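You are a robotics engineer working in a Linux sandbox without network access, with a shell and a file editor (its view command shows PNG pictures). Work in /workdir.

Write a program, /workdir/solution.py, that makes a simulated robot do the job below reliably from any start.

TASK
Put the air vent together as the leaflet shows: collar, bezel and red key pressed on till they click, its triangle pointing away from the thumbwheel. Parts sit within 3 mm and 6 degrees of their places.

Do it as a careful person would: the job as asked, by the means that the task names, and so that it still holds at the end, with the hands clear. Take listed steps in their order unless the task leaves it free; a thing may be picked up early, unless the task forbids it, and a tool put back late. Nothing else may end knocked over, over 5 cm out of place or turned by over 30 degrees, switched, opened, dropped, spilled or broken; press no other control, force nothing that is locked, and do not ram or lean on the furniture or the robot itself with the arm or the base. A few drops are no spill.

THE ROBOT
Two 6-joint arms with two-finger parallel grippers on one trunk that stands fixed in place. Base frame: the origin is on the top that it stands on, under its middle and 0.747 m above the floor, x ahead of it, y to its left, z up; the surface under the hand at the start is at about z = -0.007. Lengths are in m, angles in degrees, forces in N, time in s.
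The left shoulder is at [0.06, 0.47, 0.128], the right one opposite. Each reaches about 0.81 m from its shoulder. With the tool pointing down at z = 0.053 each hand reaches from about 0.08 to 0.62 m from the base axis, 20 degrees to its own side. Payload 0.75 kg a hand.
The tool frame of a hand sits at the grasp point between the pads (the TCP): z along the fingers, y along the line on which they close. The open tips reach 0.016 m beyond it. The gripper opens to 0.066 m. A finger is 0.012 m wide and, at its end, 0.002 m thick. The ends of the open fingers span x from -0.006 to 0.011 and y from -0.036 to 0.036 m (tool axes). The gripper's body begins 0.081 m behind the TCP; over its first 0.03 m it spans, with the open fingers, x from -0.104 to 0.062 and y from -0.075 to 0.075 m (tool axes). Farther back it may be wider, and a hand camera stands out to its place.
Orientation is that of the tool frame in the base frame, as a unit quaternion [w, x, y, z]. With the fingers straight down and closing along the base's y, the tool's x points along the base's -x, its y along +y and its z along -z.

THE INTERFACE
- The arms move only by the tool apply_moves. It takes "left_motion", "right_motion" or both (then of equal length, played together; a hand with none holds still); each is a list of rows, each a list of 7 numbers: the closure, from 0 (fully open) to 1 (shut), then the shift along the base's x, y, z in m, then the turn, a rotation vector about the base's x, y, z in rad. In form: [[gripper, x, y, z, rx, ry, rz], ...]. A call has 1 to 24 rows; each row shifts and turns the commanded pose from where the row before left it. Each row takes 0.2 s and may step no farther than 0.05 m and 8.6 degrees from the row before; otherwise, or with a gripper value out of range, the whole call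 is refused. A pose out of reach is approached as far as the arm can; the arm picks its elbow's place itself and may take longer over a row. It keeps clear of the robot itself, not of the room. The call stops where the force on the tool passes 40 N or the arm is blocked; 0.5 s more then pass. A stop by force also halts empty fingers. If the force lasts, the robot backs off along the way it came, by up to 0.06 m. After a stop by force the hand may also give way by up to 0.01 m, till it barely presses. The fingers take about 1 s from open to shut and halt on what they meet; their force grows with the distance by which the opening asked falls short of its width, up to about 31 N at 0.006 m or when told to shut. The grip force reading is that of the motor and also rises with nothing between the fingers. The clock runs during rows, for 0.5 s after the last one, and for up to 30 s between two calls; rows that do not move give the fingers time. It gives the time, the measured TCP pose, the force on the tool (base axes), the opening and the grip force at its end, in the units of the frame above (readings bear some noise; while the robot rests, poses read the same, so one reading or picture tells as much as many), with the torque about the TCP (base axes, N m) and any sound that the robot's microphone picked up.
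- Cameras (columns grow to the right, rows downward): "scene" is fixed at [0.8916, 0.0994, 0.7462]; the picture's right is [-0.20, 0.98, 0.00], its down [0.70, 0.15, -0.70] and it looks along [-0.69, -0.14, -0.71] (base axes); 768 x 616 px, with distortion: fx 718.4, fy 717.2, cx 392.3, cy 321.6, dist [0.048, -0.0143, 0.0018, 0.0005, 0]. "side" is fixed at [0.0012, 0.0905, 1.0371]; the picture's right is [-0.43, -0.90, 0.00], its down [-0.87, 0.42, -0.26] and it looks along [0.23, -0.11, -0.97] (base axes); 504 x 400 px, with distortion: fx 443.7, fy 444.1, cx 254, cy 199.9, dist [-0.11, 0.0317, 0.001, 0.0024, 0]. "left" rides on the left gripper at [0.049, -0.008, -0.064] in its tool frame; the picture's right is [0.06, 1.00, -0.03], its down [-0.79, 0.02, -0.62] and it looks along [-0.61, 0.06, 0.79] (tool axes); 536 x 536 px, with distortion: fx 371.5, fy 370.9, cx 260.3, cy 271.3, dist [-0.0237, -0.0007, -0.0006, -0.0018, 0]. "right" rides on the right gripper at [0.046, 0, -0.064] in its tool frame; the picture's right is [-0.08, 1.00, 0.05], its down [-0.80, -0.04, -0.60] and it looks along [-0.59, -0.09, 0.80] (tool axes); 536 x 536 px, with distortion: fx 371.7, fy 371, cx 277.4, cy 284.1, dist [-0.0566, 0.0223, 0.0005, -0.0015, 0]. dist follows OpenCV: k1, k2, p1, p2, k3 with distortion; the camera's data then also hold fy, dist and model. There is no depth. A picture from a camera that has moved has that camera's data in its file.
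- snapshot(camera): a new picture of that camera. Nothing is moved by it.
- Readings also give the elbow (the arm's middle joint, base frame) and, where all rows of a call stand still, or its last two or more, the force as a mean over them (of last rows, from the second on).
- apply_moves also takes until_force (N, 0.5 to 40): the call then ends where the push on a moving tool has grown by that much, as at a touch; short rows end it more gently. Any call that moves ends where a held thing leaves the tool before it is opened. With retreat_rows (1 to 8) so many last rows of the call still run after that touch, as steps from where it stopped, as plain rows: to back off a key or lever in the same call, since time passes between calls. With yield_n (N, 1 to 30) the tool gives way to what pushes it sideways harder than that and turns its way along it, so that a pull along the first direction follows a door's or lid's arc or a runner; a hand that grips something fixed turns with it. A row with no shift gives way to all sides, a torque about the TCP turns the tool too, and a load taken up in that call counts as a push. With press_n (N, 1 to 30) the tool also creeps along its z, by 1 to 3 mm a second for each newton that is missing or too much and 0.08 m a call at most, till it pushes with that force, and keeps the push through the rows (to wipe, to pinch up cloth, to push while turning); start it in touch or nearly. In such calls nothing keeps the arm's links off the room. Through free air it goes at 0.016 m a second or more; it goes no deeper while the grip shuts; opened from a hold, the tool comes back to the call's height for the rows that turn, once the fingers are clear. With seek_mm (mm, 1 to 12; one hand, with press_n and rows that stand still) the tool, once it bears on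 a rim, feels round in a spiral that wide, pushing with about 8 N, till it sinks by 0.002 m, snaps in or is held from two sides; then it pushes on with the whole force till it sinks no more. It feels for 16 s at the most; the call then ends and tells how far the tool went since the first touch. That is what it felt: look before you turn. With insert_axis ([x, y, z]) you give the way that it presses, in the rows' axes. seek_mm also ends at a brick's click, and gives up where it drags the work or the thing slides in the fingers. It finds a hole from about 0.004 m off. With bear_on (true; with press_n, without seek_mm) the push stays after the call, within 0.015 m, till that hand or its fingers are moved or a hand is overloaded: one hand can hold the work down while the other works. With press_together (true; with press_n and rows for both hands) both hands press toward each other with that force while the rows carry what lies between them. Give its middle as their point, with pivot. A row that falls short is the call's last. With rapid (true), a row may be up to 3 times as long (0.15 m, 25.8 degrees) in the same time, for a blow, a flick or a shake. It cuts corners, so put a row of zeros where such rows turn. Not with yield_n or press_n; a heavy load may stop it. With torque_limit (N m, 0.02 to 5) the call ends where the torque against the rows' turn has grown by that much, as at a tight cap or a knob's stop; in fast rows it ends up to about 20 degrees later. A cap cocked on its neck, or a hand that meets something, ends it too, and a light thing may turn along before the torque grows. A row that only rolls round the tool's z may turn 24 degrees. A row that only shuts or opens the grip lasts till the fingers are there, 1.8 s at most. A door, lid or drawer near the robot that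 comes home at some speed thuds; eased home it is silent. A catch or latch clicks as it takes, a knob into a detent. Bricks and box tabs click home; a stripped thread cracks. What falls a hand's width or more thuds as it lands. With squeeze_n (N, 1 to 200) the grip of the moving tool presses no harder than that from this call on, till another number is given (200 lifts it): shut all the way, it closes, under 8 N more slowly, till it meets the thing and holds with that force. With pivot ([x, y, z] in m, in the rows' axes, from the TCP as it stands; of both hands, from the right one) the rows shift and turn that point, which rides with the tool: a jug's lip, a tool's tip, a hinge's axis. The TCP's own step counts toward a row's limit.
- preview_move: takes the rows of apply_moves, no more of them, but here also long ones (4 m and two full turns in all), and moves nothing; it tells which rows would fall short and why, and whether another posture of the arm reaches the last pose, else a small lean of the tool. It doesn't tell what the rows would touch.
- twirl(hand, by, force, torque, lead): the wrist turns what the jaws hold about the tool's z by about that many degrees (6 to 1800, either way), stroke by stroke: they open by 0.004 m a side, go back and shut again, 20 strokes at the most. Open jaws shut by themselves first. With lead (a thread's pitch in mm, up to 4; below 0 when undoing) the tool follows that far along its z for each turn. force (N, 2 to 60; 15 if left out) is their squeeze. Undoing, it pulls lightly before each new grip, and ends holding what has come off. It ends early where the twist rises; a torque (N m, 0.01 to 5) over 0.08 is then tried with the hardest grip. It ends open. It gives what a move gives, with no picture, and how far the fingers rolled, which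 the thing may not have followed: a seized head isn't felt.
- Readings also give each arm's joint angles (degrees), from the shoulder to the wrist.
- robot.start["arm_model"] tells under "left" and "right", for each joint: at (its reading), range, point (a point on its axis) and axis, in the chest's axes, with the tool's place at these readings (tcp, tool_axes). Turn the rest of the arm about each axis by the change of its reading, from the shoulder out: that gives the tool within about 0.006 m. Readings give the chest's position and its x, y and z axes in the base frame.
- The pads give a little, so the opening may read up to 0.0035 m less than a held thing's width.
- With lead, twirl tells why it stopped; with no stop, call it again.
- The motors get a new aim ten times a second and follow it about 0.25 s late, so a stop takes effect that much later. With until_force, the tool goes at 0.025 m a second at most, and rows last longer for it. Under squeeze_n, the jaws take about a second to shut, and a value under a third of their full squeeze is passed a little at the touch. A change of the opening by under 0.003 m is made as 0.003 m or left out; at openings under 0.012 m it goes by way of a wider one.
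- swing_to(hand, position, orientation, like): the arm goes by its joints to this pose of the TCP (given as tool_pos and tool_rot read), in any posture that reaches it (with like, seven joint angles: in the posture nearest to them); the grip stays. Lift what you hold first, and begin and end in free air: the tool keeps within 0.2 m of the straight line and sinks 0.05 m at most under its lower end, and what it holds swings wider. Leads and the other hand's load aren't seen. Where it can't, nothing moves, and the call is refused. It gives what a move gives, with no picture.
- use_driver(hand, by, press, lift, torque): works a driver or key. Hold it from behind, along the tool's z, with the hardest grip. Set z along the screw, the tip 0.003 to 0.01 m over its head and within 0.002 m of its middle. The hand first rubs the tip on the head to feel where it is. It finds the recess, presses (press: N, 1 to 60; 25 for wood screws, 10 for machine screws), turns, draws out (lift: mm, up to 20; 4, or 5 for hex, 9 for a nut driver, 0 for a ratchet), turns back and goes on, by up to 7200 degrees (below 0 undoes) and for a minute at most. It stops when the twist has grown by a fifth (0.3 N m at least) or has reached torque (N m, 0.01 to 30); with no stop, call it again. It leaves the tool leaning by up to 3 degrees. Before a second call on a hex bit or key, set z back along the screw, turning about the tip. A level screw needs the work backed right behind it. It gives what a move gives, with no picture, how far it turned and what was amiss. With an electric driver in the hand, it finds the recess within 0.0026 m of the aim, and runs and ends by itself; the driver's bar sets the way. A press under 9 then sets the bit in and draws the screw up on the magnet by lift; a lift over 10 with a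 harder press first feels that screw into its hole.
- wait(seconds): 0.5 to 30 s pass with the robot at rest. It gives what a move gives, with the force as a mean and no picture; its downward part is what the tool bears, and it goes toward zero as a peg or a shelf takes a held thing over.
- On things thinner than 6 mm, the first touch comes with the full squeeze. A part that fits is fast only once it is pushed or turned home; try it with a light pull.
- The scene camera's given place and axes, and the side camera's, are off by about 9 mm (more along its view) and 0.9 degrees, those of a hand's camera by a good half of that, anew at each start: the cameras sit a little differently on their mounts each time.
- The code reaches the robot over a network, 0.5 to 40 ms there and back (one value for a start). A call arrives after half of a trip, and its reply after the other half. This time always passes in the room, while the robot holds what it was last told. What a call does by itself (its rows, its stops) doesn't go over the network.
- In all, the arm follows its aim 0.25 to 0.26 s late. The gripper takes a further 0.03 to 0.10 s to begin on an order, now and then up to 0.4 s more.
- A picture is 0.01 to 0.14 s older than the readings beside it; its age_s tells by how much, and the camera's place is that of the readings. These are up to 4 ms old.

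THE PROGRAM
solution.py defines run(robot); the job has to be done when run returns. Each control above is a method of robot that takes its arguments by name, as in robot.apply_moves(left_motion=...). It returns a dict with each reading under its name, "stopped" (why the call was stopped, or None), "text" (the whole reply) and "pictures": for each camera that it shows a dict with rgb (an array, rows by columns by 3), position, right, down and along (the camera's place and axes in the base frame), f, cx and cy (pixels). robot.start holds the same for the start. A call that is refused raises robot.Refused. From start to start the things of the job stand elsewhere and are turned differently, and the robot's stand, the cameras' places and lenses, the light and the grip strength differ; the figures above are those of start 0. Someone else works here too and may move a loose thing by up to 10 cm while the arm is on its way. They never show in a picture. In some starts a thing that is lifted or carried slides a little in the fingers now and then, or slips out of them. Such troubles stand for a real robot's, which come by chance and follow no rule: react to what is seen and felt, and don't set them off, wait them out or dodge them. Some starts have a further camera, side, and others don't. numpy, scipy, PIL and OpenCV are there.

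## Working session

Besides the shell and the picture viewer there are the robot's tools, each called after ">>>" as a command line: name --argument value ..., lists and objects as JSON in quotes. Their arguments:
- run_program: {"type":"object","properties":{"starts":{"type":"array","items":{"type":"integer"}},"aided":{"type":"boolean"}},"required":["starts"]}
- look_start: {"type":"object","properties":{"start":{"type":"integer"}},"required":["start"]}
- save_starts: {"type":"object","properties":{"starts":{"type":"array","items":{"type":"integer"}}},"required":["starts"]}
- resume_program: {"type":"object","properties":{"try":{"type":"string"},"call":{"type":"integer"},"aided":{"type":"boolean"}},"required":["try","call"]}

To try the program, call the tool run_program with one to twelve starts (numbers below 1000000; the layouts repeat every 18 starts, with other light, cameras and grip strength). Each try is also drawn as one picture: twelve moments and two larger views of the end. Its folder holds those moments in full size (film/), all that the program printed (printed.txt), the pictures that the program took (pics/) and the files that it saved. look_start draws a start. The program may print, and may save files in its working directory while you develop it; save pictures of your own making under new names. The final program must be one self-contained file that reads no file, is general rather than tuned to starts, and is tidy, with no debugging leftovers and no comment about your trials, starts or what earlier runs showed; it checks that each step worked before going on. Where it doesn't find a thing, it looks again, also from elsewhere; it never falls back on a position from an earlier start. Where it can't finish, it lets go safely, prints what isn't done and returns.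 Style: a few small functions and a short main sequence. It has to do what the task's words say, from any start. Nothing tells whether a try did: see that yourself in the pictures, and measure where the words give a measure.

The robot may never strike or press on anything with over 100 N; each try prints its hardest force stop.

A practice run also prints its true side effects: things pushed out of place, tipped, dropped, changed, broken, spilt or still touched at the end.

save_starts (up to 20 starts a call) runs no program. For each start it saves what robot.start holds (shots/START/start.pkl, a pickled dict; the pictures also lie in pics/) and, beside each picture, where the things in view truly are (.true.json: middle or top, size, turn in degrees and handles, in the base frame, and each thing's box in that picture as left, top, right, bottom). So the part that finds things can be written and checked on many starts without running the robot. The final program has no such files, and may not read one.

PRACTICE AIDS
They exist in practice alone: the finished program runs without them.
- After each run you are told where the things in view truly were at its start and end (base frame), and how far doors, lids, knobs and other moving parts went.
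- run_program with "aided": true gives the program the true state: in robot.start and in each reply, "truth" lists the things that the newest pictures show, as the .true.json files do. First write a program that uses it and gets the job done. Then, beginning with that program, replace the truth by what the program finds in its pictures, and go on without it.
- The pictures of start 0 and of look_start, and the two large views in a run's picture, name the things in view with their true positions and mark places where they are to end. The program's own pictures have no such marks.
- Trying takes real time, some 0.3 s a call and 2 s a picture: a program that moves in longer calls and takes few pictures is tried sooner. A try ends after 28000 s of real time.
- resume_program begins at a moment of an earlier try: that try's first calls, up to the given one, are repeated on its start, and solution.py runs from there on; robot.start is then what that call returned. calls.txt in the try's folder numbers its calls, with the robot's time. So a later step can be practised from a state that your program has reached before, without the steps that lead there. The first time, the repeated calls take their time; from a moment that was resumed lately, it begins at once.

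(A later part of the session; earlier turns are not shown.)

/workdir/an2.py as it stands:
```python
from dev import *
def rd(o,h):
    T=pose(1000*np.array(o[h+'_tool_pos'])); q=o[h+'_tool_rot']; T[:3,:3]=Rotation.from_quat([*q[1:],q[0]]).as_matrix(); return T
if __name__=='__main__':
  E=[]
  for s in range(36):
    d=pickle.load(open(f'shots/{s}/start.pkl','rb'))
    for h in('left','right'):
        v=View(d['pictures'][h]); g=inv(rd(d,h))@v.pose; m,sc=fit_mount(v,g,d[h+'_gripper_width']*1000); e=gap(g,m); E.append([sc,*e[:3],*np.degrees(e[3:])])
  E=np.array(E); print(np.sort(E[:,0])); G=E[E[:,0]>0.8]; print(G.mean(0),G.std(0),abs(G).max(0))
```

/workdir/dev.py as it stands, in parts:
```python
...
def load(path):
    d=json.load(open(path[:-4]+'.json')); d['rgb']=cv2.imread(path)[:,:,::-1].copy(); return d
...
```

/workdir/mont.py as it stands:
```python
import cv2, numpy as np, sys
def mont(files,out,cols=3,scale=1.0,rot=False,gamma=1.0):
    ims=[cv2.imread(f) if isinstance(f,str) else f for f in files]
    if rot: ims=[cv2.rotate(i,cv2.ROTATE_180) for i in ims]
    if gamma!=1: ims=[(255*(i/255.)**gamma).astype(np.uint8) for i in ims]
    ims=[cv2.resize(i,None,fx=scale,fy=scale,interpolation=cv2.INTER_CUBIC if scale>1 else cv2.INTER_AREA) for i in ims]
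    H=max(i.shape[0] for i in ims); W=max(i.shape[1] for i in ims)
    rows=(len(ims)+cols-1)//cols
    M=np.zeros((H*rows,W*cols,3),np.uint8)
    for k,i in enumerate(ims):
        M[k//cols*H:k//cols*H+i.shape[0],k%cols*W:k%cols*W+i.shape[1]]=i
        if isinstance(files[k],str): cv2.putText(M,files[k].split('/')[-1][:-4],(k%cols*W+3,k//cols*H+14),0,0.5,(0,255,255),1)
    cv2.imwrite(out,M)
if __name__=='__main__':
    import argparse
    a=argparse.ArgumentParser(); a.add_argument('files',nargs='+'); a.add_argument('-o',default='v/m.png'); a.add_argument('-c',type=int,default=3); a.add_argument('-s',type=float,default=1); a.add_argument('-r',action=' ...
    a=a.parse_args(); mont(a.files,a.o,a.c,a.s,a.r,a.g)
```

View /workdir/v/m.png

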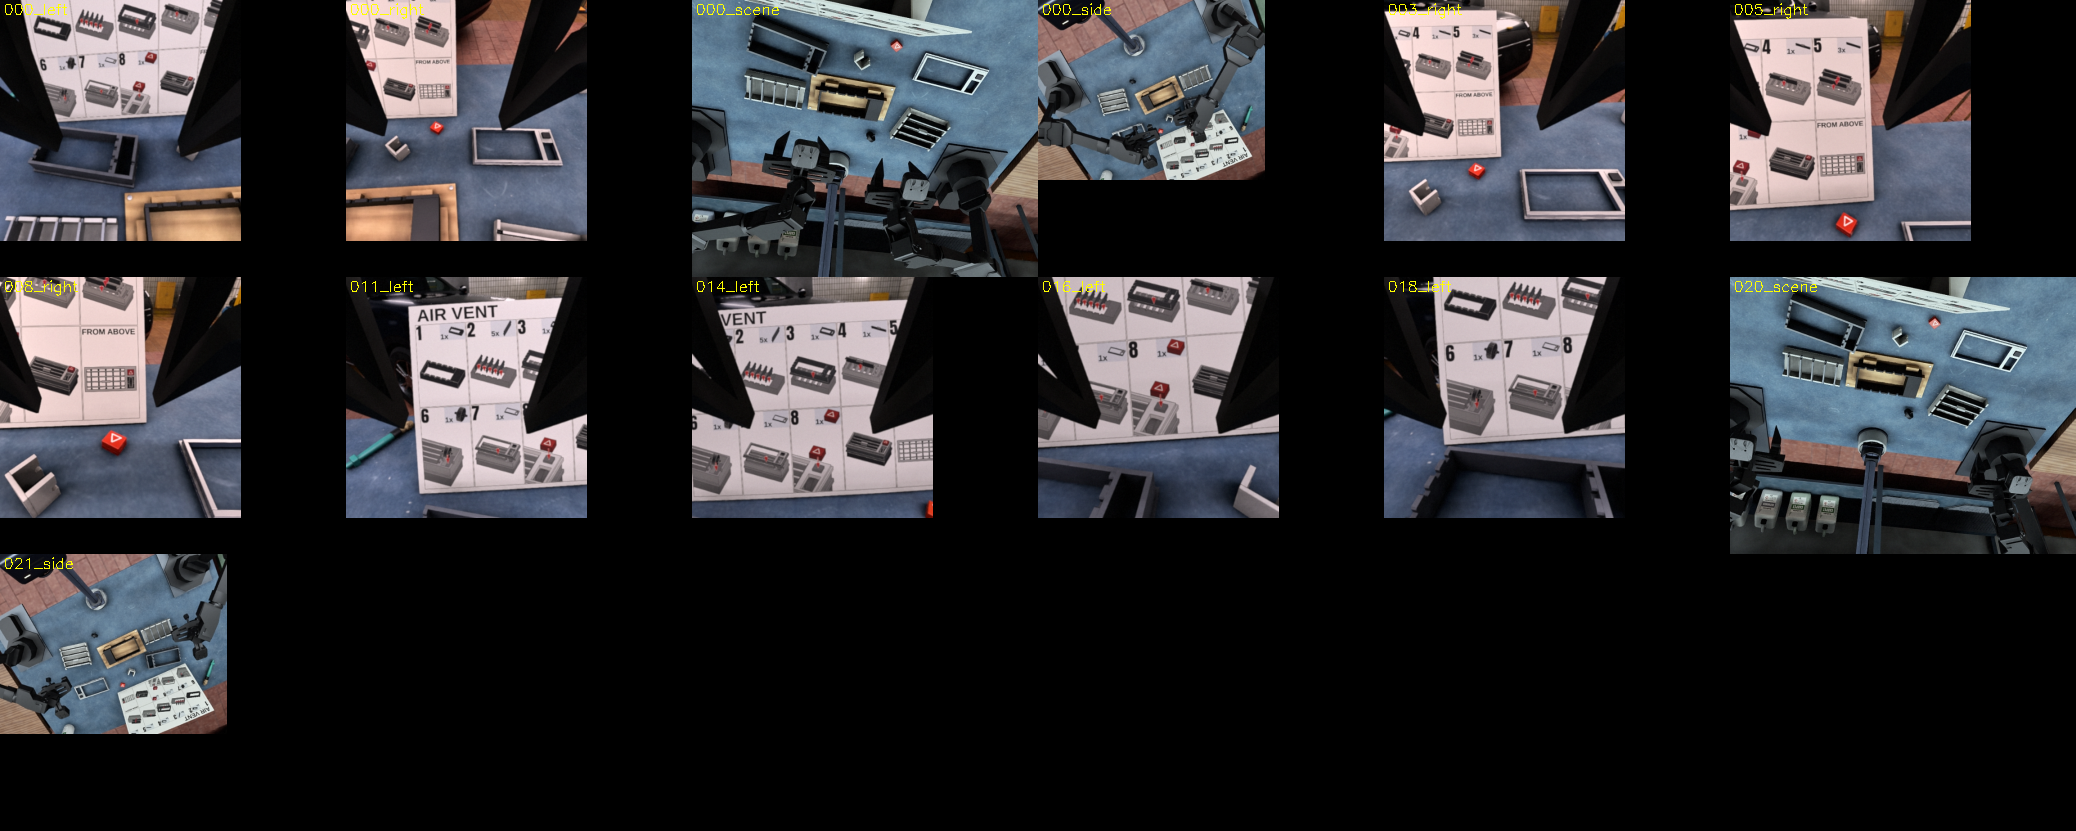

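```bash
cd /workdir && tail -25 solution.py; cat an3.py | head -30; ls runs/007_start6; head -c 5000 runs/007_start6/printed.txt
```

```text
            step = np.linalg.solve(J.T @ J + np.eye(6) * norm(miss), J.T @ miss)
            joints = joints + step / max(1, np.abs(step).max() / 0.6)
        return None

LEVER = np.array([1, 1, 1, 150, 150, 150])
import pickle
DOWN=pose(pitch=180)
def rd(o,h):
    T=pose(1000*np.array(o[h+'_tool_pos'])); q=o[h+'_tool_rot']; T[:3,:3]=Rotation.from_quat([*q[1:],q[0]]).as_matrix(); return T
def run(robot):
    st=robot.start; D=[]
    cmd={h:rd(st,h) for h in('left','right')}; C={h:Chain(st,h) for h in cmd}
    def go(h,T,snap=False):
        d=gap(cmd[h],T); n=int(max(norm(d[:3])/30,norm(d[3:])/0.13))+1
        o=robot.apply_moves(**{h+'_motion':[[0.6,*(d[:3]/n/1000),*(d[3:]/n)]]*n}); cmd[h]=T
        if snap: robot.snapshot(camera=h); D.append((h,T,o))
        return o
    go('right',pose((250,-350,200))@DOWN)
    for h,T0 in(('left',pose((300,20,70))@DOWN),('right',pose((300,-60,90),90)@DOWN)):
        c=C[h]; go(h,T0,True); q0=c.inverse(T0,c.rest); q=q0.copy()
        for j,stp in enumerate([0.1,0.25,0.2,0.2,0.2,0.25]):
            for s in [1]*7+[-1]*12+[1]*5:
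                q[j]+=np.radians(stp*s); go(h,c.forward(q)[0],True)
        go(h,pose((250,350 if h=='left' else -350,200))@DOWN)
    pickle.dump((robot.start['arm_model'],D),open('moves.pkl','wb'))
from models0 import *
from an2 import rd
p,_=pickle.load(open('data/fits1.pkl','rb')); M=build(p)['housing'].scaled(S)
am,D=pickle.load(open('runs/007_start6/moves.pkl','rb')); F=[f for f in sorted(glob.glob('runs/007_start6/pics/*.png')) if '/000_' not in f]
print(len(D),len(F))
C={h:Chain({'arm_model':am,'chest position':[0,0,0.128]},h) for h in am}
d=pickle.load(open(f'shots/6/start.pkl','rb')); mount={}
for h in C:
    v=View(d['pictures'][h]); mount[h]=fit_mount(v,inv(rd(d,h))@v.pose,65.9)[0]
R=[];prev=None
for (h,Tc,o),f in zip(D,F):
    c=C[h]; v=View(load(f)); hide_fingers(v,mount[h],o[h+'_gripper_width']*1000)
    if h!=prev: E=np.eye(4); sp=doubt(10,2.5)
    else: sp=doubt(2,0.5)
    v.pose=rd(o,h)@E@mount[h]; ft=fit(v,M,TR['housing'],sp,count=1 if h==prev else 3); prev=h
    true=TR['housing']@inv(ft.pose)@rd(o,h)@E; E=inv(rd(o,h))@true
    q0=np.radians(o[h+'_joint angles'])[c.used]
    R.append([np.degrees(c.inverse(T,q0)) for T in(Tc,rd(o,h),true)]+[gap(rd(o,h),true)*[1,1,1,57.3,57.3,57.3]])
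R=np.array(R); pickle.dump(R,open('data/an3.pkl','wb'))
im=np.full((6*200,1760,3),255,np.uint8)
for j in range(6):
    for k in range(2):
        sl=slice(k*145,k*145+145)
        for i,col in enumerate(((255,0,0),(0,0,255),(0,160,0))):
            a=R[sl,i,j]; cv2.polylines(im,[np.int32(np.c_[(np.arange(145)+k*147)*6,j*200+100-(a-a.mean())*60])],False,col,1,cv2.LINE_AA)
        if j==0: print(R[sl,3].mean(0),R[sl,3].std(0),(R[sl,2]-R[sl,1]).mean(0))
cv2.imwrite('v/a.png',im)
calls.txt
film
film.png
moves.pkl
pics
printed.txt
solution.py
```

```bash
cd /workdir && python3 -c "
from dev import *
s=pickle.load(open('shots/0/start.pkl','rb'))
for k,v in s.items():
    if k not in('pictures','text'): print(k,v)
print({k:(v if k!='rgb' else 0) for k,v in s['pictures']['left'].items()})
"
```

```text
stopped None
time_s 0.0
left_tool_pos [0.3336, 0.1137, 0.2222]
left_tool_rot [-0.004, 0.004, 1.0, 0.006]
left_force [0.1, 0.2, -0.7]
left_wrist_torque [0.01, -0.03, 0.01]
left_gripper_width 0.0659
left_grip_force 0.1
left_joint angles [52.5, 18.9, 0.0, 65.4, 0.0, 96.5, 52.1]
left_elbow [0.154, 0.348, 0.393]
right_tool_pos [0.3317, -0.119, 0.2597]
right_tool_rot [-0.003, -0.002, 1.0, -0.006]
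right_force [-0.7, -1.7, -0.6]
right_wrist_torque [0.0, -0.01, 0.02]
right_gripper_width 0.0659
right_grip_force 0.0
right_joint angles [52.3, 19.2, 0.0, 57.9, -0.1, 103.8, 52.0]
right_elbow [0.154, -0.3478, 0.392]
chest position [0.0002, 0.0, 0.1279]
chest axes [[1.0, -0.0005, 0.0], [0.0005, 1.0, 0.0], [0.0, 0.0, 1.0]]
arm_model {'left': {'at': [52.49, 18.92, 0.0, 65.44, -0.03, 96.53, 52.11], 'range': [[-175.0, 175.0], [-104.0, 70.0], [0.0, 0.0], [2.0, 178.0], [-175.0, 175.0], [-105.0, 126.0], [-175.0, 175.0]], 'point': [[0.06, 0.47, -0.048], [0.06, 0.47, 0.0], [0.06, 0.47, 0.0], [0.1535, 0.3481, 0.2645], [0.2747, 0.1903, 0.2841], [0.3353, 0.1113, 0.294], [0.3344, 0.1127, 0.1892]], 'axis': [[0.0, 0.0, -1.0], [0.7932, 0.6089, 0.0], [0.0, 0.0, 0.0], [0.7932, 0.6089, 0.0], [-0.606, 0.7894, -0.0982], [0.7932, 0.609, 0.0005], [0.0092, -0.0127, 0.9999]], 'slides': [False, False, False, False, False, False, False], 'tcp': [0.3336, 0.1139, 0.0942], 'tool_axes': [[-0.9999, 0.0057, 0.0085], [0.0058, 0.9999, 0.0127], [-0.0084, 0.0127, -0.9999]]}, 'right': {'at': [52.3, 19.16, 0.0, 57.87, -0.08, 103.85, 52.03], 'range': [[-175.0, 175.0], [-104.0, 70.0], [0.0, 0.0], [2.0, 178.0], [-175.0, 175.0], [-105.0, 126.0], [-175.0, 175.0]], 'point': [[0.06, -0.47, -0.048], [0.06, -0.47, 0.0], [0.06, -0.47, 0.0], [0.1546, -0.3476, 0.2639], [0.2738, -0.1934, 0.3088], [0.3334, -0.1163, 0.3312], [0.3325, -0.1177, 0.2265]], 'axis': [[0.0, 0.0, 1.0], [-0.7912, 0.6115, 0.0], [0.0, 0.0, 0.0], [-0.7912, 0.6115, 0.0], [0.5959, 0.771, 0.2244], [-0.791, 0.6118, -0.0014], [-0.0083, -0.013, -0.9999]], 'slides': [False, False, False, False, False, False, False], 'tcp': [0.3318, -0.1189, 0.1315], 'tool_axes': [[-1.0, -0.0035, 0.0075], [-0.0036, 0.9999, -0.013], [-0.0075, -0.013, -0.9999]]}}
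{'position': array([0.28, 0.11, 0.29]), 'right': array([-0.05,  1.  ,  0.05]), 'down': array([0.79, 0.01, 0.61]), 'along': array([ 0.61,  0.06, -0.79]), 'f': 371.5, 'cx': 260.3, 'cy': 271.3, 'fy': 370.9, 'dist': array([-0.02, -0.  , -0.  , -0.  ,  0.  ]), 'model': 'radial', 'age_s': 0.054, 'rgb': 0}
```

View /workdir/v/a.png

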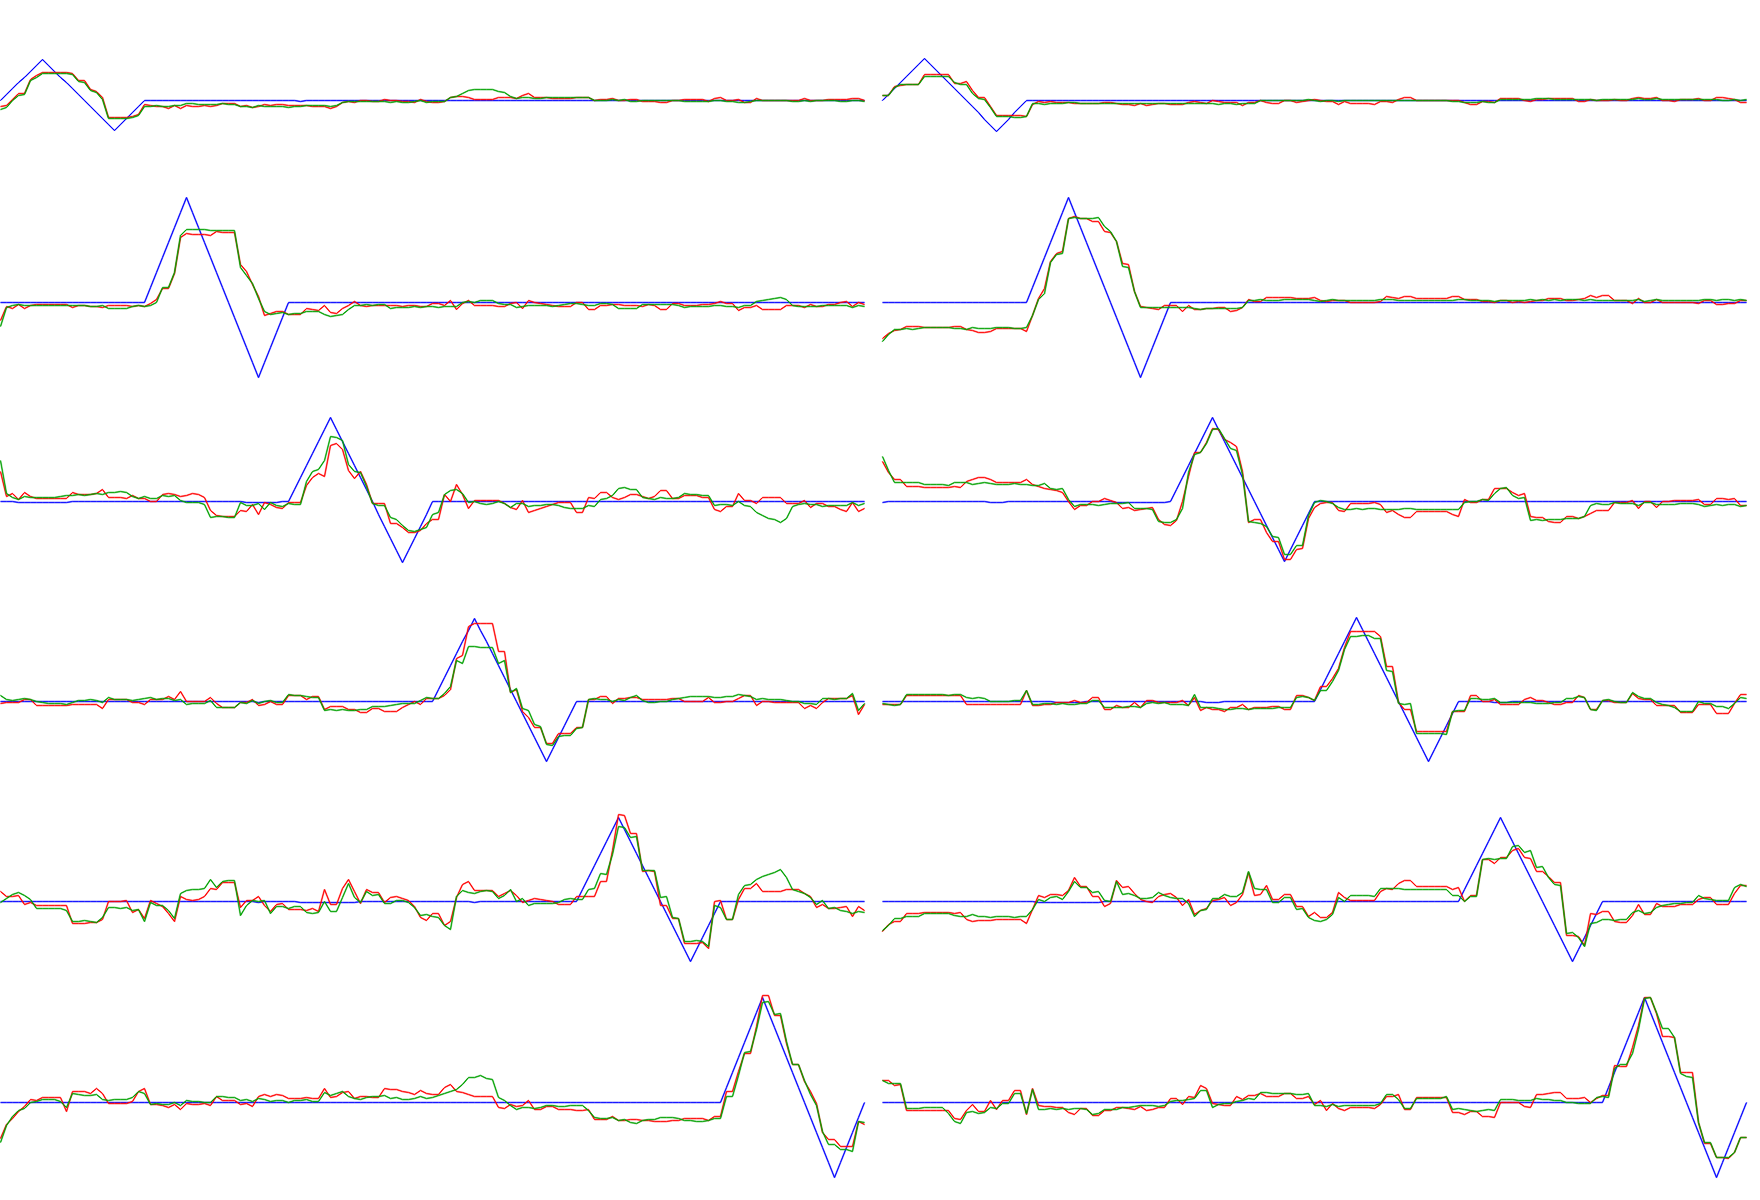

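```bash
cd /workdir && python3 -c "
from dev import *
R=pickle.load(open('data/an3.pkl','rb'))
am,D=pickle.load(open('runs/007_start6/moves.pkl','rb'))
print(D[3][2]['text']); print([round(D[i+1][2]['time_s']-D[i][2]['time_s'],2) for i in range(20)])
for i in range(0,75): print(i,R[i,0]-R[0,0],R[i,1]-R[0,0],D[i][2]['left_force'])
"
```

```text
time_s: 6.0
left_tool_pos: [0.2973, 0.0227, 0.0671]
left_tool_rot: [0.0, 0.001, 1.0, 0.004]
left_force: [-6.6, 12.2, -1.6]
left_wrist_torque: [-0.16, 0.03, -0.02]
left_gripper_width: 0.026
left_grip_force: 0.0
left_joint angles: [62.1, 34.1, 0.0, 70.6, -0.2, 75.7, 62.1]
left_elbow: [0.162, 0.2779, 0.343]
right_tool_pos: [0.2492, -0.3485, 0.2046]
right_tool_rot: [0.0, -0.002, 1.0, 0.002]
right_force: [6.5, 4.1, 3.3]
right_wrist_torque: [0.1, -0.21, -0.01]
right_gripper_width: 0.026
right_grip_force: 0.0
right_joint angles: [32.5, -25.4, 0.0, 119.3, 0.2, 86.0, 32.2]
right_elbow: [-0.003, -0.5099, 0.4248]
left joints allow a turn about the tool's z of: [230.0, -110.0]
chest position: [0.0, -0.0002, 0.1281]
chest axes: [[1.0, 0.0, 0.0], [0.0, 1.0, 0.0], [0.0, 0.0, 1.0]]
[0.7, 0.8, 0.7, 0.7, 0.7, 0.7, 0.7, 0.7, 0.7, 0.8, 0.7, 0.7, 0.7, 0.7, 0.7, 0.7, 0.9, 0.8, 0.7, 0.7]
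0 [0. 0. 0. 0. 0. 0.] [-0.   -0.58  1.59 -0.23 -0.35 -0.29] [-7.3, 12.9, -0.2]
1 [ 0.1  0.  -0.   0.   0.  -0. ] [-0.   -0.35  1.18 -0.22 -0.43 -0.06] [-7.3, 14.5, -1.3]
2 [ 0.2  0.  -0.   0.   0.  -0. ] [ 0.1  -0.39  1.23 -0.22 -0.44  0.04] [-4.7, 9.8, -0.4]
3 [ 0.3  0.  -0.   0.   0.  -0. ] [ 0.21 -0.32  1.13 -0.22 -0.41  0.15] [-6.6, 12.2, -1.6]
4 [ 0.4  0.  -0.  -0.   0.  -0. ] [ 0.2  -0.38  1.24 -0.17 -0.56  0.25] [-2.1, 3.5, 0.7]
5 [ 0.5  0.  -0.  -0.   0.  -0. ] [ 0.43 -0.35  1.18 -0.16 -0.53  0.36] [-0.5, 0.8, 1.2]
6 [ 0.6  0.  -0.  -0.   0.  -0. ] [ 0.5  -0.31  1.14 -0.27 -0.58  0.34] [-1.0, 1.0, 0.8]
7 [ 0.7  0.  -0.  -0.   0.  -0. ] [ 0.55 -0.32  1.15 -0.27 -0.58  0.39] [-3.6, 6.4, -0.9]
8 [ 0.6  0.  -0.  -0.   0.  -0. ] [ 0.55 -0.32  1.15 -0.27 -0.58  0.39] [0.4, -0.4, 1.0]
9 [ 0.5  0.  -0.  -0.   0.  -0. ] [ 0.55 -0.32  1.15 -0.27 -0.58  0.39] [0.4, -0.6, 1.0]
10 [ 0.4  0.  -0.  -0.   0.  -0. ] [ 0.55 -0.32  1.15 -0.27 -0.58  0.39] [1.3, -1.6, 1.0]
11 [ 0.3  0.  -0.  -0.   0.  -0. ] [ 0.55 -0.32  1.15 -0.27 -0.58  0.16] [-2.2, 3.0, 0.0]
12 [ 0.2  0.  -0.  -0.   0.  -0. ] [ 0.54 -0.37  1.24 -0.26 -0.88  0.49] [4.4, -8.3, 2.2]
13 [ 0.1  0.  -0.  -0.   0.  -0. ] [ 0.42 -0.34  1.21 -0.26 -0.87  0.48] [0.7, -2.7, 0.9]
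14 [ 0. -0.  0. -0. -0. -0.] [ 0.42 -0.34  1.21 -0.26 -0.87  0.48] [1.4, -2.8, 0.2]
15 [-0.1 -0.   0.  -0.  -0.   0. ] [ 0.28 -0.35  1.21 -0.26 -0.86  0.46] [2.1, -3.2, 0.5]
16 [-0.2 -0.   0.  -0.  -0.   0. ] [ 0.23 -0.36  1.22 -0.26 -0.87  0.53] [-2.7, 4.1, -0.5]
17 [-0.3 -0.   0.  -0.  -0.   0. ] [ 0.14 -0.37  1.29 -0.32 -0.82  0.45] [-4.9, 8.3, -1.2]
18 [-0.4 -0.   0.   0.  -0.   0. ] [-0.2  -0.34  1.16 -0.17 -0.52  0.3 ] [-6.7, 10.2, -1.9]
19 [-0.5 -0.   0.   0.  -0.   0. ] [-0.2  -0.34  1.16 -0.17 -0.52  0.3 ] [-5.3, 10.3, -2.2]
20 [-0.4 -0.   0.   0.  -0.   0. ] [-0.2  -0.34  1.16 -0.17 -0.52  0.3 ] [-2.0, 4.0, -0.3]
21 [-0.3 -0.   0.   0.  -0.   0. ] [-0.2  -0.34  1.15 -0.17 -0.51  0.3 ] [0.6, -0.6, 0.7]
22 [-0.2 -0.   0.   0.  -0.   0. ] [-0.18 -0.36  1.19 -0.22 -0.69  0.33] [1.5, -1.5, 0.8]
23 [-0.1 -0.   0.   0.  -0.   0. ] [-0.14 -0.33  1.14 -0.22 -0.66  0.49] [-1.4, 3.2, 0.5]
24 [-0. -0. -0.  0.  0. -0.] [ 0.01 -0.35  1.14 -0.26 -0.8   0.54] [3.3, -5.9, 2.3]
25 [-0.    0.25  0.    0.    0.   -0.  ] [-0.   -0.3   1.1  -0.17 -0.49  0.27] [-5.2, 9.3, 0.1]
26 [-0.   0.5  0.   0.   0.  -0. ] [-0.01 -0.24  1.1  -0.17 -0.55  0.26] [-2.1, 4.5, 2.6]
27 [-0.    0.75  0.    0.    0.   -0.  ] [-0.02 -0.06  1.22 -0.17 -0.59  0.26] [-0.3, 2.6, 1.9]
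28 [-0.  1.  0.  0.  0. -0.] [-0.04 -0.06  1.22 -0.12 -0.71  0.22] [-1.3, 2.5, 2.7]
29 [-0.    1.25  0.    0.    0.   -0.  ] [-0.    0.2   1.21 -0.17 -0.85  0.27] [0.2, 1.1, 3.3]
30 [-0.   1.5  0.   0.   0.  -0. ] [-0.05  0.8   1.17 -0.04 -0.44  0.19] [-6.1, 11.6, -0.2]
31 [-0.    1.75  0.    0.    0.   -0.  ] [-0.    0.87  1.19 -0.2  -0.48  0.28] [-3.4, 6.5, 1.8]
32 [-0.   1.5  0.   0.   0.  -0. ] [-0.01  0.85  1.23 -0.2  -0.49  0.28] [-4.7, 8.0, 1.2]
33 [-0.    1.25  0.    0.    0.   -0.  ] [-0.01  0.85  1.22 -0.2  -0.48  0.28] [-4.7, 9.6, -0.9]
34 [-0.  1.  0.  0.  0. -0.] [-0.    0.85  1.17 -0.2  -0.43  0.28] [-6.0, 11.8, -2.0]
35 [-0.    0.75  0.    0.    0.   -0.  ] [-0.01  0.84  0.95 -0.14 -0.3   0.26] [-2.5, 3.7, -0.8]
36 [-0.   0.5  0.   0.   0.  -0. ] [ 0.01  0.89  0.85 -0.25 -0.31  0.41] [-1.0, 2.2, -1.2]
37 [-0.    0.25  0.    0.    0.   -0.  ] [ 0.03  0.89  0.85 -0.3  -0.2   0.34] [1.2, -1.2, -5.4]
38 [-0. -0.  0.  0. -0. -0.] [ 0.03  0.89  0.85 -0.3  -0.2   0.34] [5.4, -9.7, -4.0]
39 [ 0.   -0.25 -0.   -0.   -0.    0.  ] [ 0.03  0.89  0.85 -0.3  -0.2   0.34] [4.2, -8.2, -4.7]
40 [ 0.  -0.5 -0.  -0.  -0.   0. ] [-0.01  0.34  0.94 -0.23 -0.62  0.28] [7.9, -15.0, -1.7]
41 [ 0.   -0.75 -0.   -0.   -0.    0.  ] [-0.    0.22  0.93 -0.23 -0.49  0.28] [5.3, -9.7, -5.2]
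42 [ 0. -1. -0. -0. -0.  0.] [-0.03  0.01  1.05 -0.17 -0.5   0.24] [3.8, -8.4, -4.6]
43 [ 0.   -1.25 -0.   -0.   -0.    0.  ] [-0.01 -0.18  0.87 -0.27 -0.44  0.41] [7.2, -12.6, -3.3]
44 [ 0. -1. -0. -0. -0.  0.] [ 0.02 -0.5   1.07 -0.26 -0.58  0.43] [0.9, -0.4, -3.5]
45 [ 0.   -0.75 -0.   -0.   -0.    0.  ] [ 0.   -0.47  1.04 -0.21 -0.68  0.4 ] [2.5, -6.2, 0.2]
46 [ 0.  -0.5 -0.  -0.  -0.   0. ] [ 0.02 -0.45  1.   -0.26 -0.56  0.43] [-2.4, 4.0, -2.0]
47 [ 0.   -0.25 -0.   -0.   -0.    0.  ] [ 0.01 -0.44  0.98 -0.26 -0.55  0.42] [-1.4, 2.4, -0.1]
48 [-0.  0. -0.  0.  0. -0.] [-0.   -0.49  1.08 -0.1  -0.64  0.37] [-4.1, 7.1, 0.6]
49 [ 0.  -0.   0.2  0.  -0.  -0. ] [-0.   -0.49  1.08 -0.1  -0.64  0.37] [0.2, 0.9, 0.9]
50 [-0.  -0.   0.4  0.  -0.  -0. ] [-0.   -0.49  1.08 -0.1  -0.64  0.37] [1.2, -1.9, 1.5]
51 [ 0.  -0.   0.6  0.  -0.  -0. ] [ 0.   -0.39  1.36 -0.17 -0.66  0.39] [3.5, -6.4, 2.7]
52 [ 0.  -0.   0.8  0.  -0.  -0. ] [-0.01 -0.4   1.49 -0.12 -0.63  0.36] [4.2, -6.8, 2.3]
53 [ 0. -0.  1.  0. -0. -0.] [-0.   -0.41  1.56 -0.12 -0.68  0.37] [3.5, -5.1, 2.5]
54 [ 0.  -0.   1.2  0.  -0.  -0. ] [-0.   -0.34  1.52 -0.34 -0.31  0.54] [-2.6, 6.2, 0.1]
55 [ 0.  -0.   1.4  0.  -0.  -0. ] [-0.04 -0.46  2.03 -0.29 -0.56  0.38] [4.0, -6.3, 3.8]
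56 [ 0.  -0.   1.2  0.  -0.  -0. ] [-0.02 -0.48  2.07 -0.29 -0.57  0.4 ] [-0.1, 0.2, 1.5]
57 [ 0. -0.  1.  0. -0. -0.] [ 0.05 -0.39  1.96 -0.29 -0.29  0.47] [-8.2, 14.4, -0.7]
58 [ 0.  -0.   0.8  0.  -0.  -0. ] [ 0.07 -0.34  1.61 -0.34 -0.15  0.5 ] [-4.6, 8.6, 0.3]
59 [ 0.  -0.   0.6  0.  -0.  -0. ] [ 0.06 -0.26  1.47 -0.34 -0.35  0.38] [-2.3, 5.1, 0.1]
60 [ 0.  -0.   0.4  0.  -0.  -0. ] [ 0.08 -0.33  1.59 -0.39 -0.55  0.41] [-5.3, 7.4, -0.9]
61 [ 0.  -0.   0.2  0.  -0.  -0. ] [ 0.08 -0.36  1.38 -0.39 -0.31  0.41] [-6.9, 12.6, -3.0]
62 [-0.  0. -0.  0.  0. -0.] [ 0.07 -0.33  1.05 -0.33 -0.37  0.38] [-0.8, 1.6, 1.0]
63 [-0.   0.  -0.2 -0.   0.   0. ] [ 0.07 -0.33  1.05 -0.33 -0.37  0.38] [-3.9, 6.9, -1.8]
64 [-0.   0.  -0.4 -0.   0.   0. ] [ 0.1  -0.33  1.05 -0.37 -0.53  0.54] [-1.0, 2.0, 0.0]
65 [-0.   0.  -0.6 -0.   0.   0. ] [ 0.09 -0.34  0.73 -0.37 -0.45  0.52] [-6.1, 11.7, -3.6]
66 [-0.   0.  -0.8 -0.   0.   0. ] [ 0.09 -0.34  0.72 -0.37 -0.44  0.52] [-4.9, 8.8, -2.7]
67 [-0.  0. -1. -0.  0.  0.] [ 0.08 -0.35  0.66 -0.31 -0.47  0.5 ] [-6.0, 9.2, -2.9]
68 [-0.   0.  -0.8 -0.   0.   0. ] [ 0.07 -0.34  0.58 -0.26 -0.5   0.48] [-0.6, 1.8, -0.2]
69 [-0.   0.  -0.6 -0.   0.   0. ] [ 0.05 -0.34  0.58 -0.2  -0.6   0.44] [-0.1, 0.7, -0.7]
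70 [-0.   0.  -0.4 -0.   0.   0. ] [ 0.11 -0.35  0.61 -0.25 -0.78  0.51] [0.8, -2.3, 1.9]
71 [-0.   0.  -0.2 -0.   0.   0. ] [ 0.07 -0.36  0.72 -0.15 -0.83  0.45] [-0.9, 2.0, -0.1]
72 [-0.  0. -0.  0.  0. -0.] [ 0.06 -0.3   0.8  -0.15 -0.71  0.44] [3.4, -6.8, 2.6]
73 [-0.   0.  -0.   0.2 -0.   0. ] [ 0.06 -0.3   0.8  -0.15 -0.71  0.44] [3.2, -4.6, 1.5]
74 [-0.  -0.  -0.   0.4 -0.   0. ] [ 0.07 -0.34  1.2  -0.1  -0.92  0.56] [4.4, -8.9, 2.4]
```

```bash
cd /workdir && python3 -c "
import cv2,numpy as np
from mont import mont
P='data/004_start6/pics/'
def c(f,x,y,r):
    im=cv2.rotate(cv2.imread(f),cv2.ROTATE_180); return cv2.resize(im[y-r:y+r,x-r:x+r],(520,520),interpolation=cv2.INTER_CUBIC)
mont([c(P+'114_left.png',289,220,35),c(P+'116_left.png',277,332,35),c('runs/003_start0/pics/008_right.png',253,366,40),c(P+'069_right.png',285,278,50),c(P+'080_left.png',150,450,50),c(P+'080_left.png',450,450,65)],'v/m.png',3,gamma=0.7)
"; for i in 0 1 2 3 4 5 6 7 8 9 10 11 12 13 14 15 16 17; do python3 - <<EOF
import json,glob
T={}
for f in glob.glob('/workdir/shots/$i/pics/*.true.json'):
    for t in json.load(open(f))['things']: T[t['name']]=t
print($i,' | '.join(f"{k.split()[0][:3]}{k.split()[-1][:3]} {int(T[k]['centre'][0]*1000)},{int(T[k]['centre'][1]*1000)},{int(T[k]['yaw'])}"+(f" t{T[k]['tilt']}" if T[k]['tilt'] else '') for k in sorted(T) if 'slat' not in k.split()[-1] and 'vane' not in k.split()[-1]))
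EOF
done
```

```text
0 hazkey 490,-87,54 | thuthu 161,-95,-39 | vansta 288,212,-3 | venbez 432,-256,-95 | vencol 435,183,-102 | venhou 297,-2,-90 | whesta 437,-8,-134 t90
1 hazkey 275,25,-82 | lealea 478,89,-76 | thuthu 60,-72,-3 | venbez 449,-265,-178 | vencol 194,245,-73 | venhou 156,-5,-76 | whesta 313,-73,-96
2 clebot 600,-620,-99 | hazkey 387,-64,10 | thuthu 80,-183,102 | vansta 203,202,-44 | venbez 403,-315,94 | vencol 425,129,-96 | venhou 259,-55,-94
3 hazkey 440,-99,-14 | slasta 183,-235,-62 | thuthu 355,-105,81 t11 | venbez 381,-303,-76 | vencol 352,306,98 | venhou 264,17,-80 | whesta 406,14,-40
4 clebot 507,-520,-64 | detbru 532,398,-94 t90 | hazkey 60,-148,133 | thuthu 298,-16,-46 | vansta 163,-313,-159 | venbez 372,-292,0 | vencol 334,241,-102
5 hazkey 151,64,-91 | lealea 574,-93,-91 | thuthu 137,-75,92 | venbez 371,-310,-81 | vencol 401,222,-89 | venhou 252,-39,-94 | whesta 397,-52,-144
6 hazkey 82,121,-32 | thuthu 444,-48,-70 | vansta 312,181,-2 | venbez 404,-296,-106 | vencol 456,175,-78 | venhou 300,-69,-92 | whesta 419,-110,-104
7 hazkey 91,25,-72 | thuthu 153,70,-124 | vansta 266,-266,13 | venbez 552,-217,4 | vencol 339,235,-66 | venhou 241,33,-79 | whesta 417,33,-55
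8 hazkey 390,37,-12 | thuthu 137,-149,84 | vansta 242,267,21 | venbez 422,-418,160 | vencol 375,276,-85 | venhou 250,-19,-83 | whesta 420,-53,-103
9 hazkey 318,129,151 | lealea 521,25,-82 | thuthu 324,13,154 | venbez 346,-270,-97 | vencol 232,225,-78 | venhou 195,-24,-82 | whesta 391,-90,-113 t90
10 hazkey 284,111,-64 | lealea 522,-50,-88 | thuthu 309,14,-13 | venbez 484,-363,166 | vencol 391,314,-122 | venhou 220,-46,-87 | whesta 351,-52,-62
11 hazkey 386,188,-146 | lealea 587,55,-79 | thuthu 391,19,-15 | venbez 427,-250,-99 | vencol 351,382,-150 | venhou 265,-6,-79 | whesta 444,-43,-49
12 hazkey 119,286,-16 | lealea 570,-58,-76 | thuthu 372,82,132 | venbez 415,-375,170 | vencol 396,252,113 | venhou 275,-28,-83 | whesta 422,-120,-31
13 hazkey 326,33,179 | lealea 554,-29,-84 | thuthu 384,111,175 | venbez 490,-348,158 | vencol 386,261,-12 | venhou 228,-4,-88 | whesta 368,-90,96 t90
14 hazkey 393,78,-1 | thuthu 108,-31,174 | vansta 216,213,25 | venbez 389,-290,-9 | vencol 397,205,-87 | venhou 258,2,-87 | whesta 422,-76,-132
15 hazkey 142,-212,-78 | lealea 539,-22,-79 | slasta 216,-317,-78 | thuthu 378,22,114 t34 | venbez 410,-255,-79 | vencol 325,272,-19 | whesta 345,-56,-75
16 hazkey 297,-212,-82 | slasta 166,-220,-72 | thuthu 489,-10,-25 | vansta 210,182,-2 | venbez 431,-260,103 | vencol 382,165,-38 | venhou 311,-38,-85
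17 hazkey 118,-139,-36 | thuthu 109,-342,-151 | vansta 233,151,-15 | venbez 379,-284,-95 | vencol 410,241,-49 | venhou 276,-90,-90 | whesta 400,-113,84 t90
```

View /workdir/v/m.png

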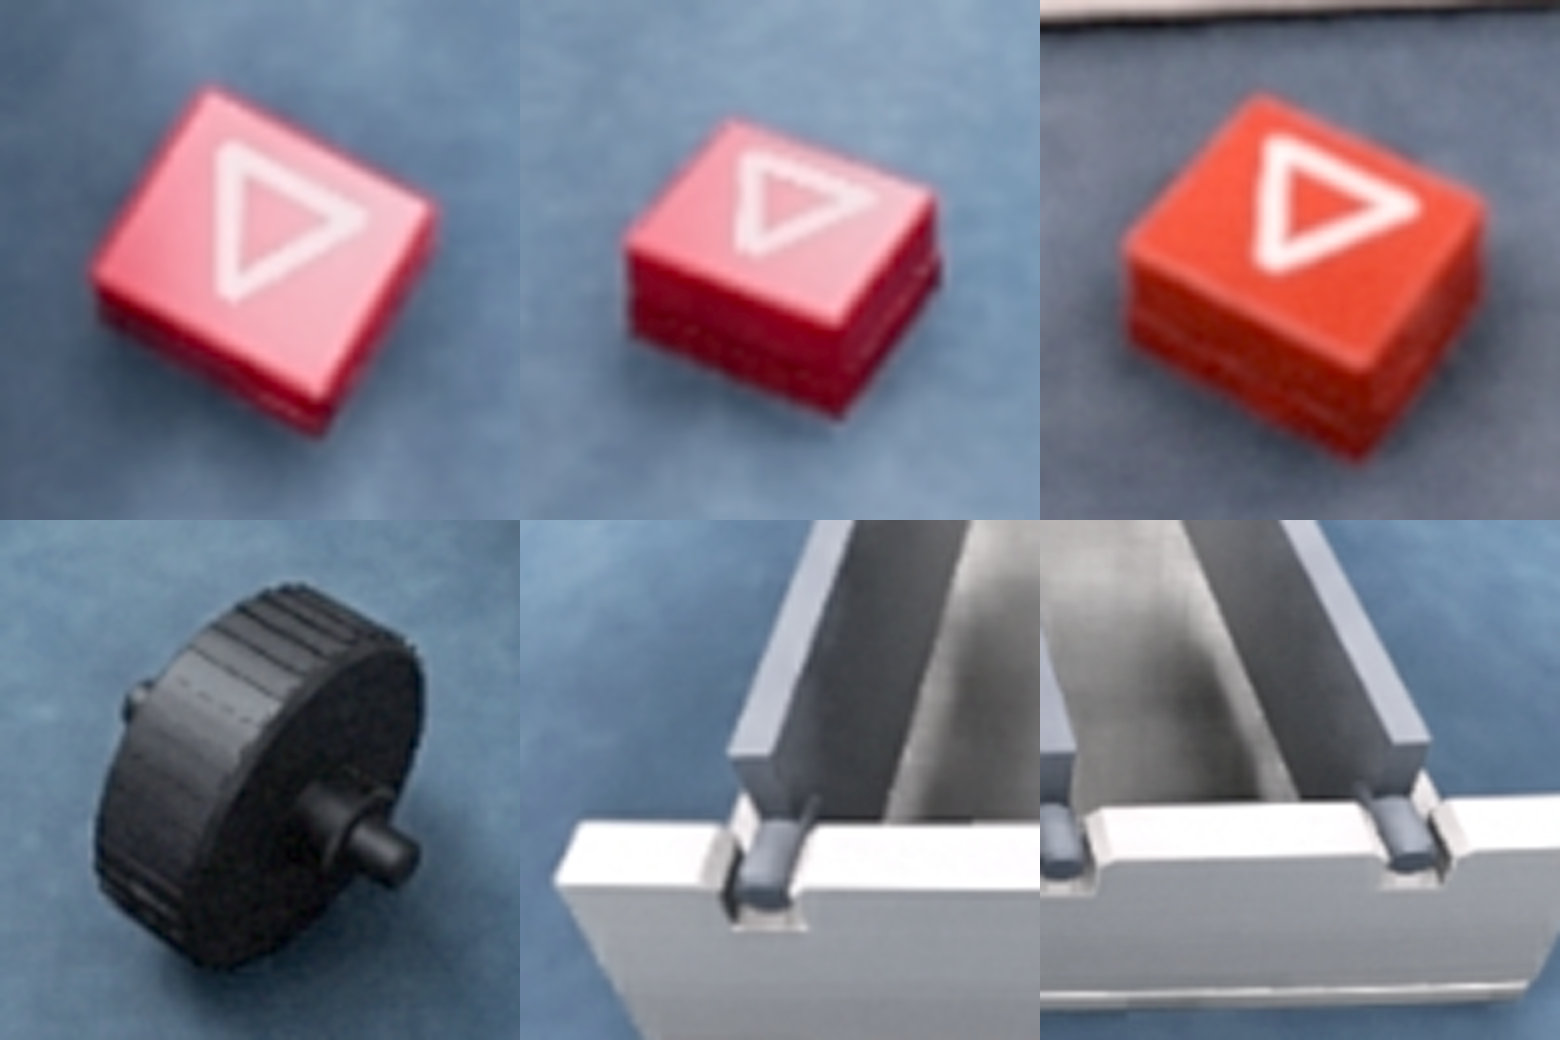

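```bash
cd /workdir && python3 - <<EOF
import json,glob,cv2,numpy as np
from mont import mont
ims=[]
for i in (3,21,15,33):
  for f in glob.glob(f'/workdir/shots/{i}/pics/*.true.json'):
    for t in json.load(open(f))['things']:
        if t['name']=='thumbwheel':
            print(i,f,t); im=cv2.copyMakeBorder(cv2.imread(f.replace('.true.json','.png')),50,50,50,50,0); b=t['box']; x,y=(b[0]+b[2])//2+50,(b[1]+b[3])//2+50
            ims.append(cv2.resize(im[y-40:y+40,x-40:x+40],(300,300),interpolation=cv2.INTER_CUBIC))
mont(ims,'v/m.png',5,gamma=0.7)
EOF
```

```text
3 /workdir/shots/3/pics/000_side.true.json {'name': 'thumbwheel', 'centre': [0.355, -0.105, 0.012], 'size': [0.034, 0.036, 0.036], 'yaw': 81.0, 'tilt': 11, 'foot_top_z': [-0.01, 0.033], 'box': [231, 256, 247, 274]}
3 /workdir/shots/3/pics/000_scene.true.json {'name': 'thumbwheel', 'centre': [0.355, -0.105, 0.012], 'size': [0.034, 0.036, 0.036], 'yaw': 81.0, 'tilt': 11, 'foot_top_z': [-0.01, 0.033], 'box': [423, 203, 441, 225]}
3 /workdir/shots/3/pics/000_right.true.json {'name': 'thumbwheel', 'centre': [0.355, -0.105, 0.012], 'size': [0.034, 0.036, 0.036], 'yaw': 81.0, 'tilt': 11, 'foot_top_z': [-0.01, 0.033], 'box': [277, 72, 324, 129]}
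3 /workdir/shots/3/pics/000_left.true.json {'name': 'thumbwheel', 'centre': [0.355, -0.105, 0.012], 'size': [0.034, 0.036, 0.036], 'yaw': 81.0, 'tilt': 11, 'foot_top_z': [-0.01, 0.033], 'box': [-32, 102, -1, 147]}Traceback (most recent call last):
  File "<stdin>", line 9, in <module>
cv2.error: OpenCV(4.12.0) /io/opencv/modules/imgproc/src/resize.cpp:4208: error: (-215:Assertion failed) !ssize.empty() in function 'resize'
```

View /workdir/v/m.png

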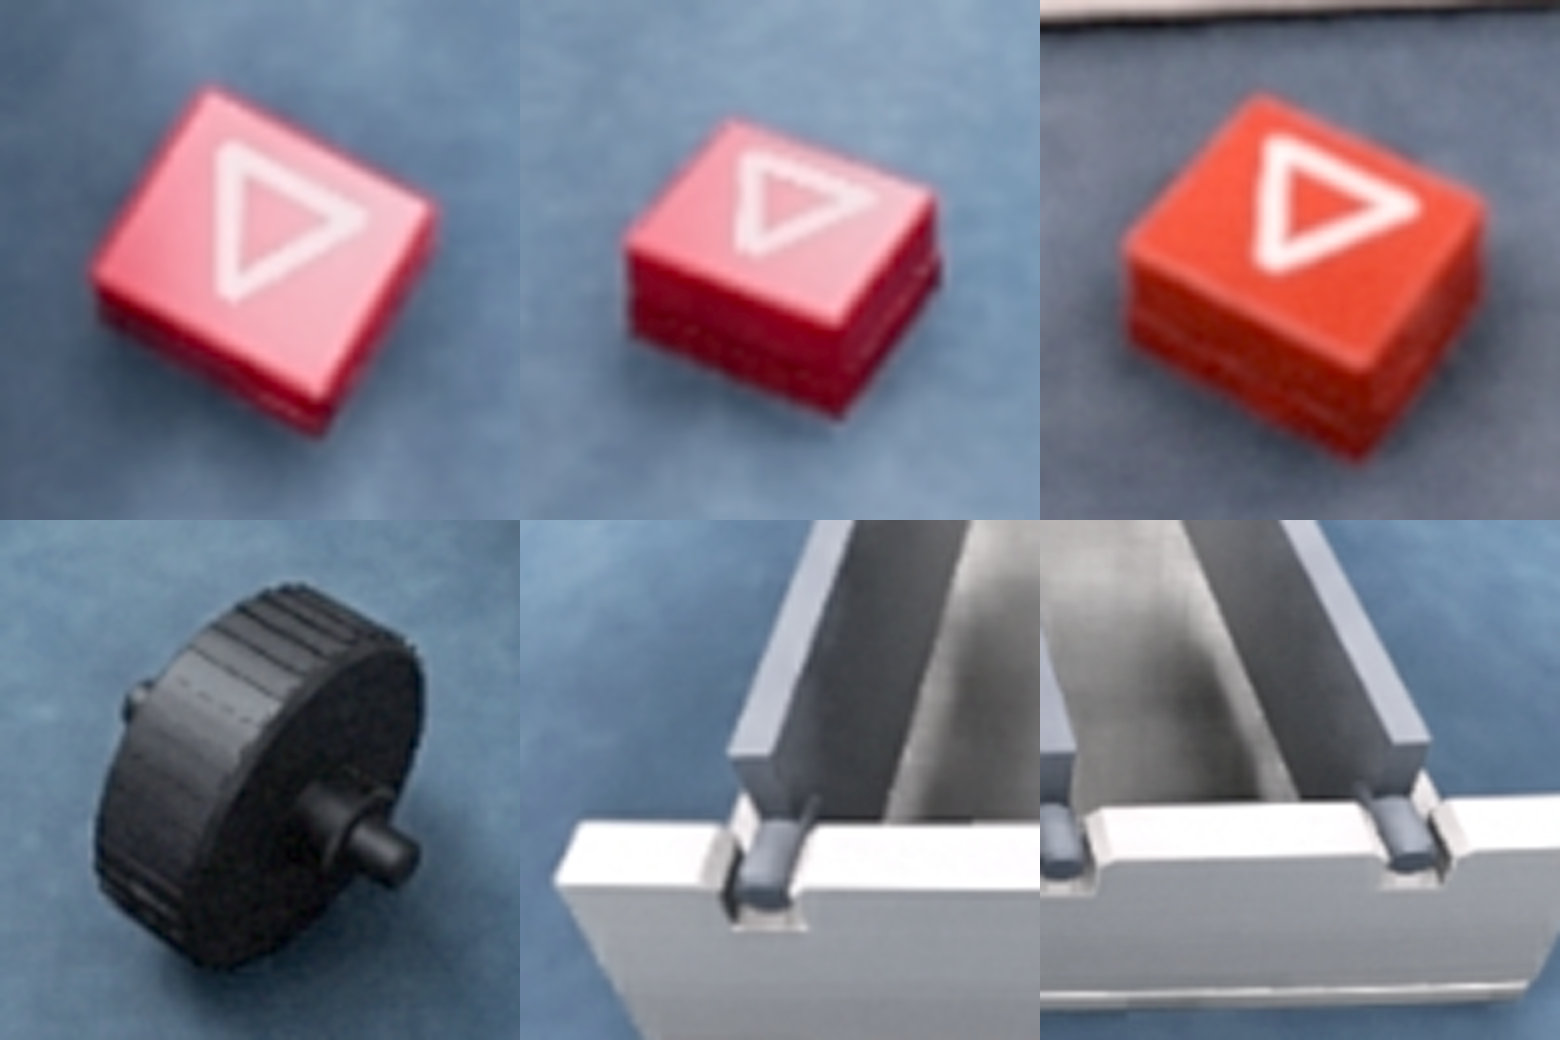

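```bash
cd /workdir && python3 - <<EOF
import json,glob,cv2,numpy as np
from mont import mont
ims=[]
for i in (3,15,9,10):
  for f in glob.glob(f'/workdir/shots/{i}/pics/*.true.json'):
    for t in json.load(open(f))['things']:
        if t['name']=='thumbwheel' and 'side' not in f and t['box'][0]>0:
            print(i,f[-20:],t['centre'],t['foot_top_z']); im=cv2.copyMakeBorder(cv2.imread(f.replace('.true.json','.png')),150,150,150,150,0); b=t['box']; x,y=(b[0]+b[2])//2+150,(b[1]+b[3])//2+150
            ims.append(cv2.resize(im[y-60:y+60,x-60:x+60],(300,300),interpolation=cv2.INTER_CUBIC))
mont(ims,'v/m.png',5,gamma=0.7)
EOF
```

```text
3 /000_scene.true.json [0.355, -0.105, 0.012] [-0.01, 0.033]
3 /000_right.true.json [0.355, -0.105, 0.012] [-0.01, 0.033]
15 /000_scene.true.json [0.378, 0.022, 0.012] [-0.012, 0.037]Traceback (most recent call last):
  File "<stdin>", line 7, in <module>
KeyError: 'box'
```

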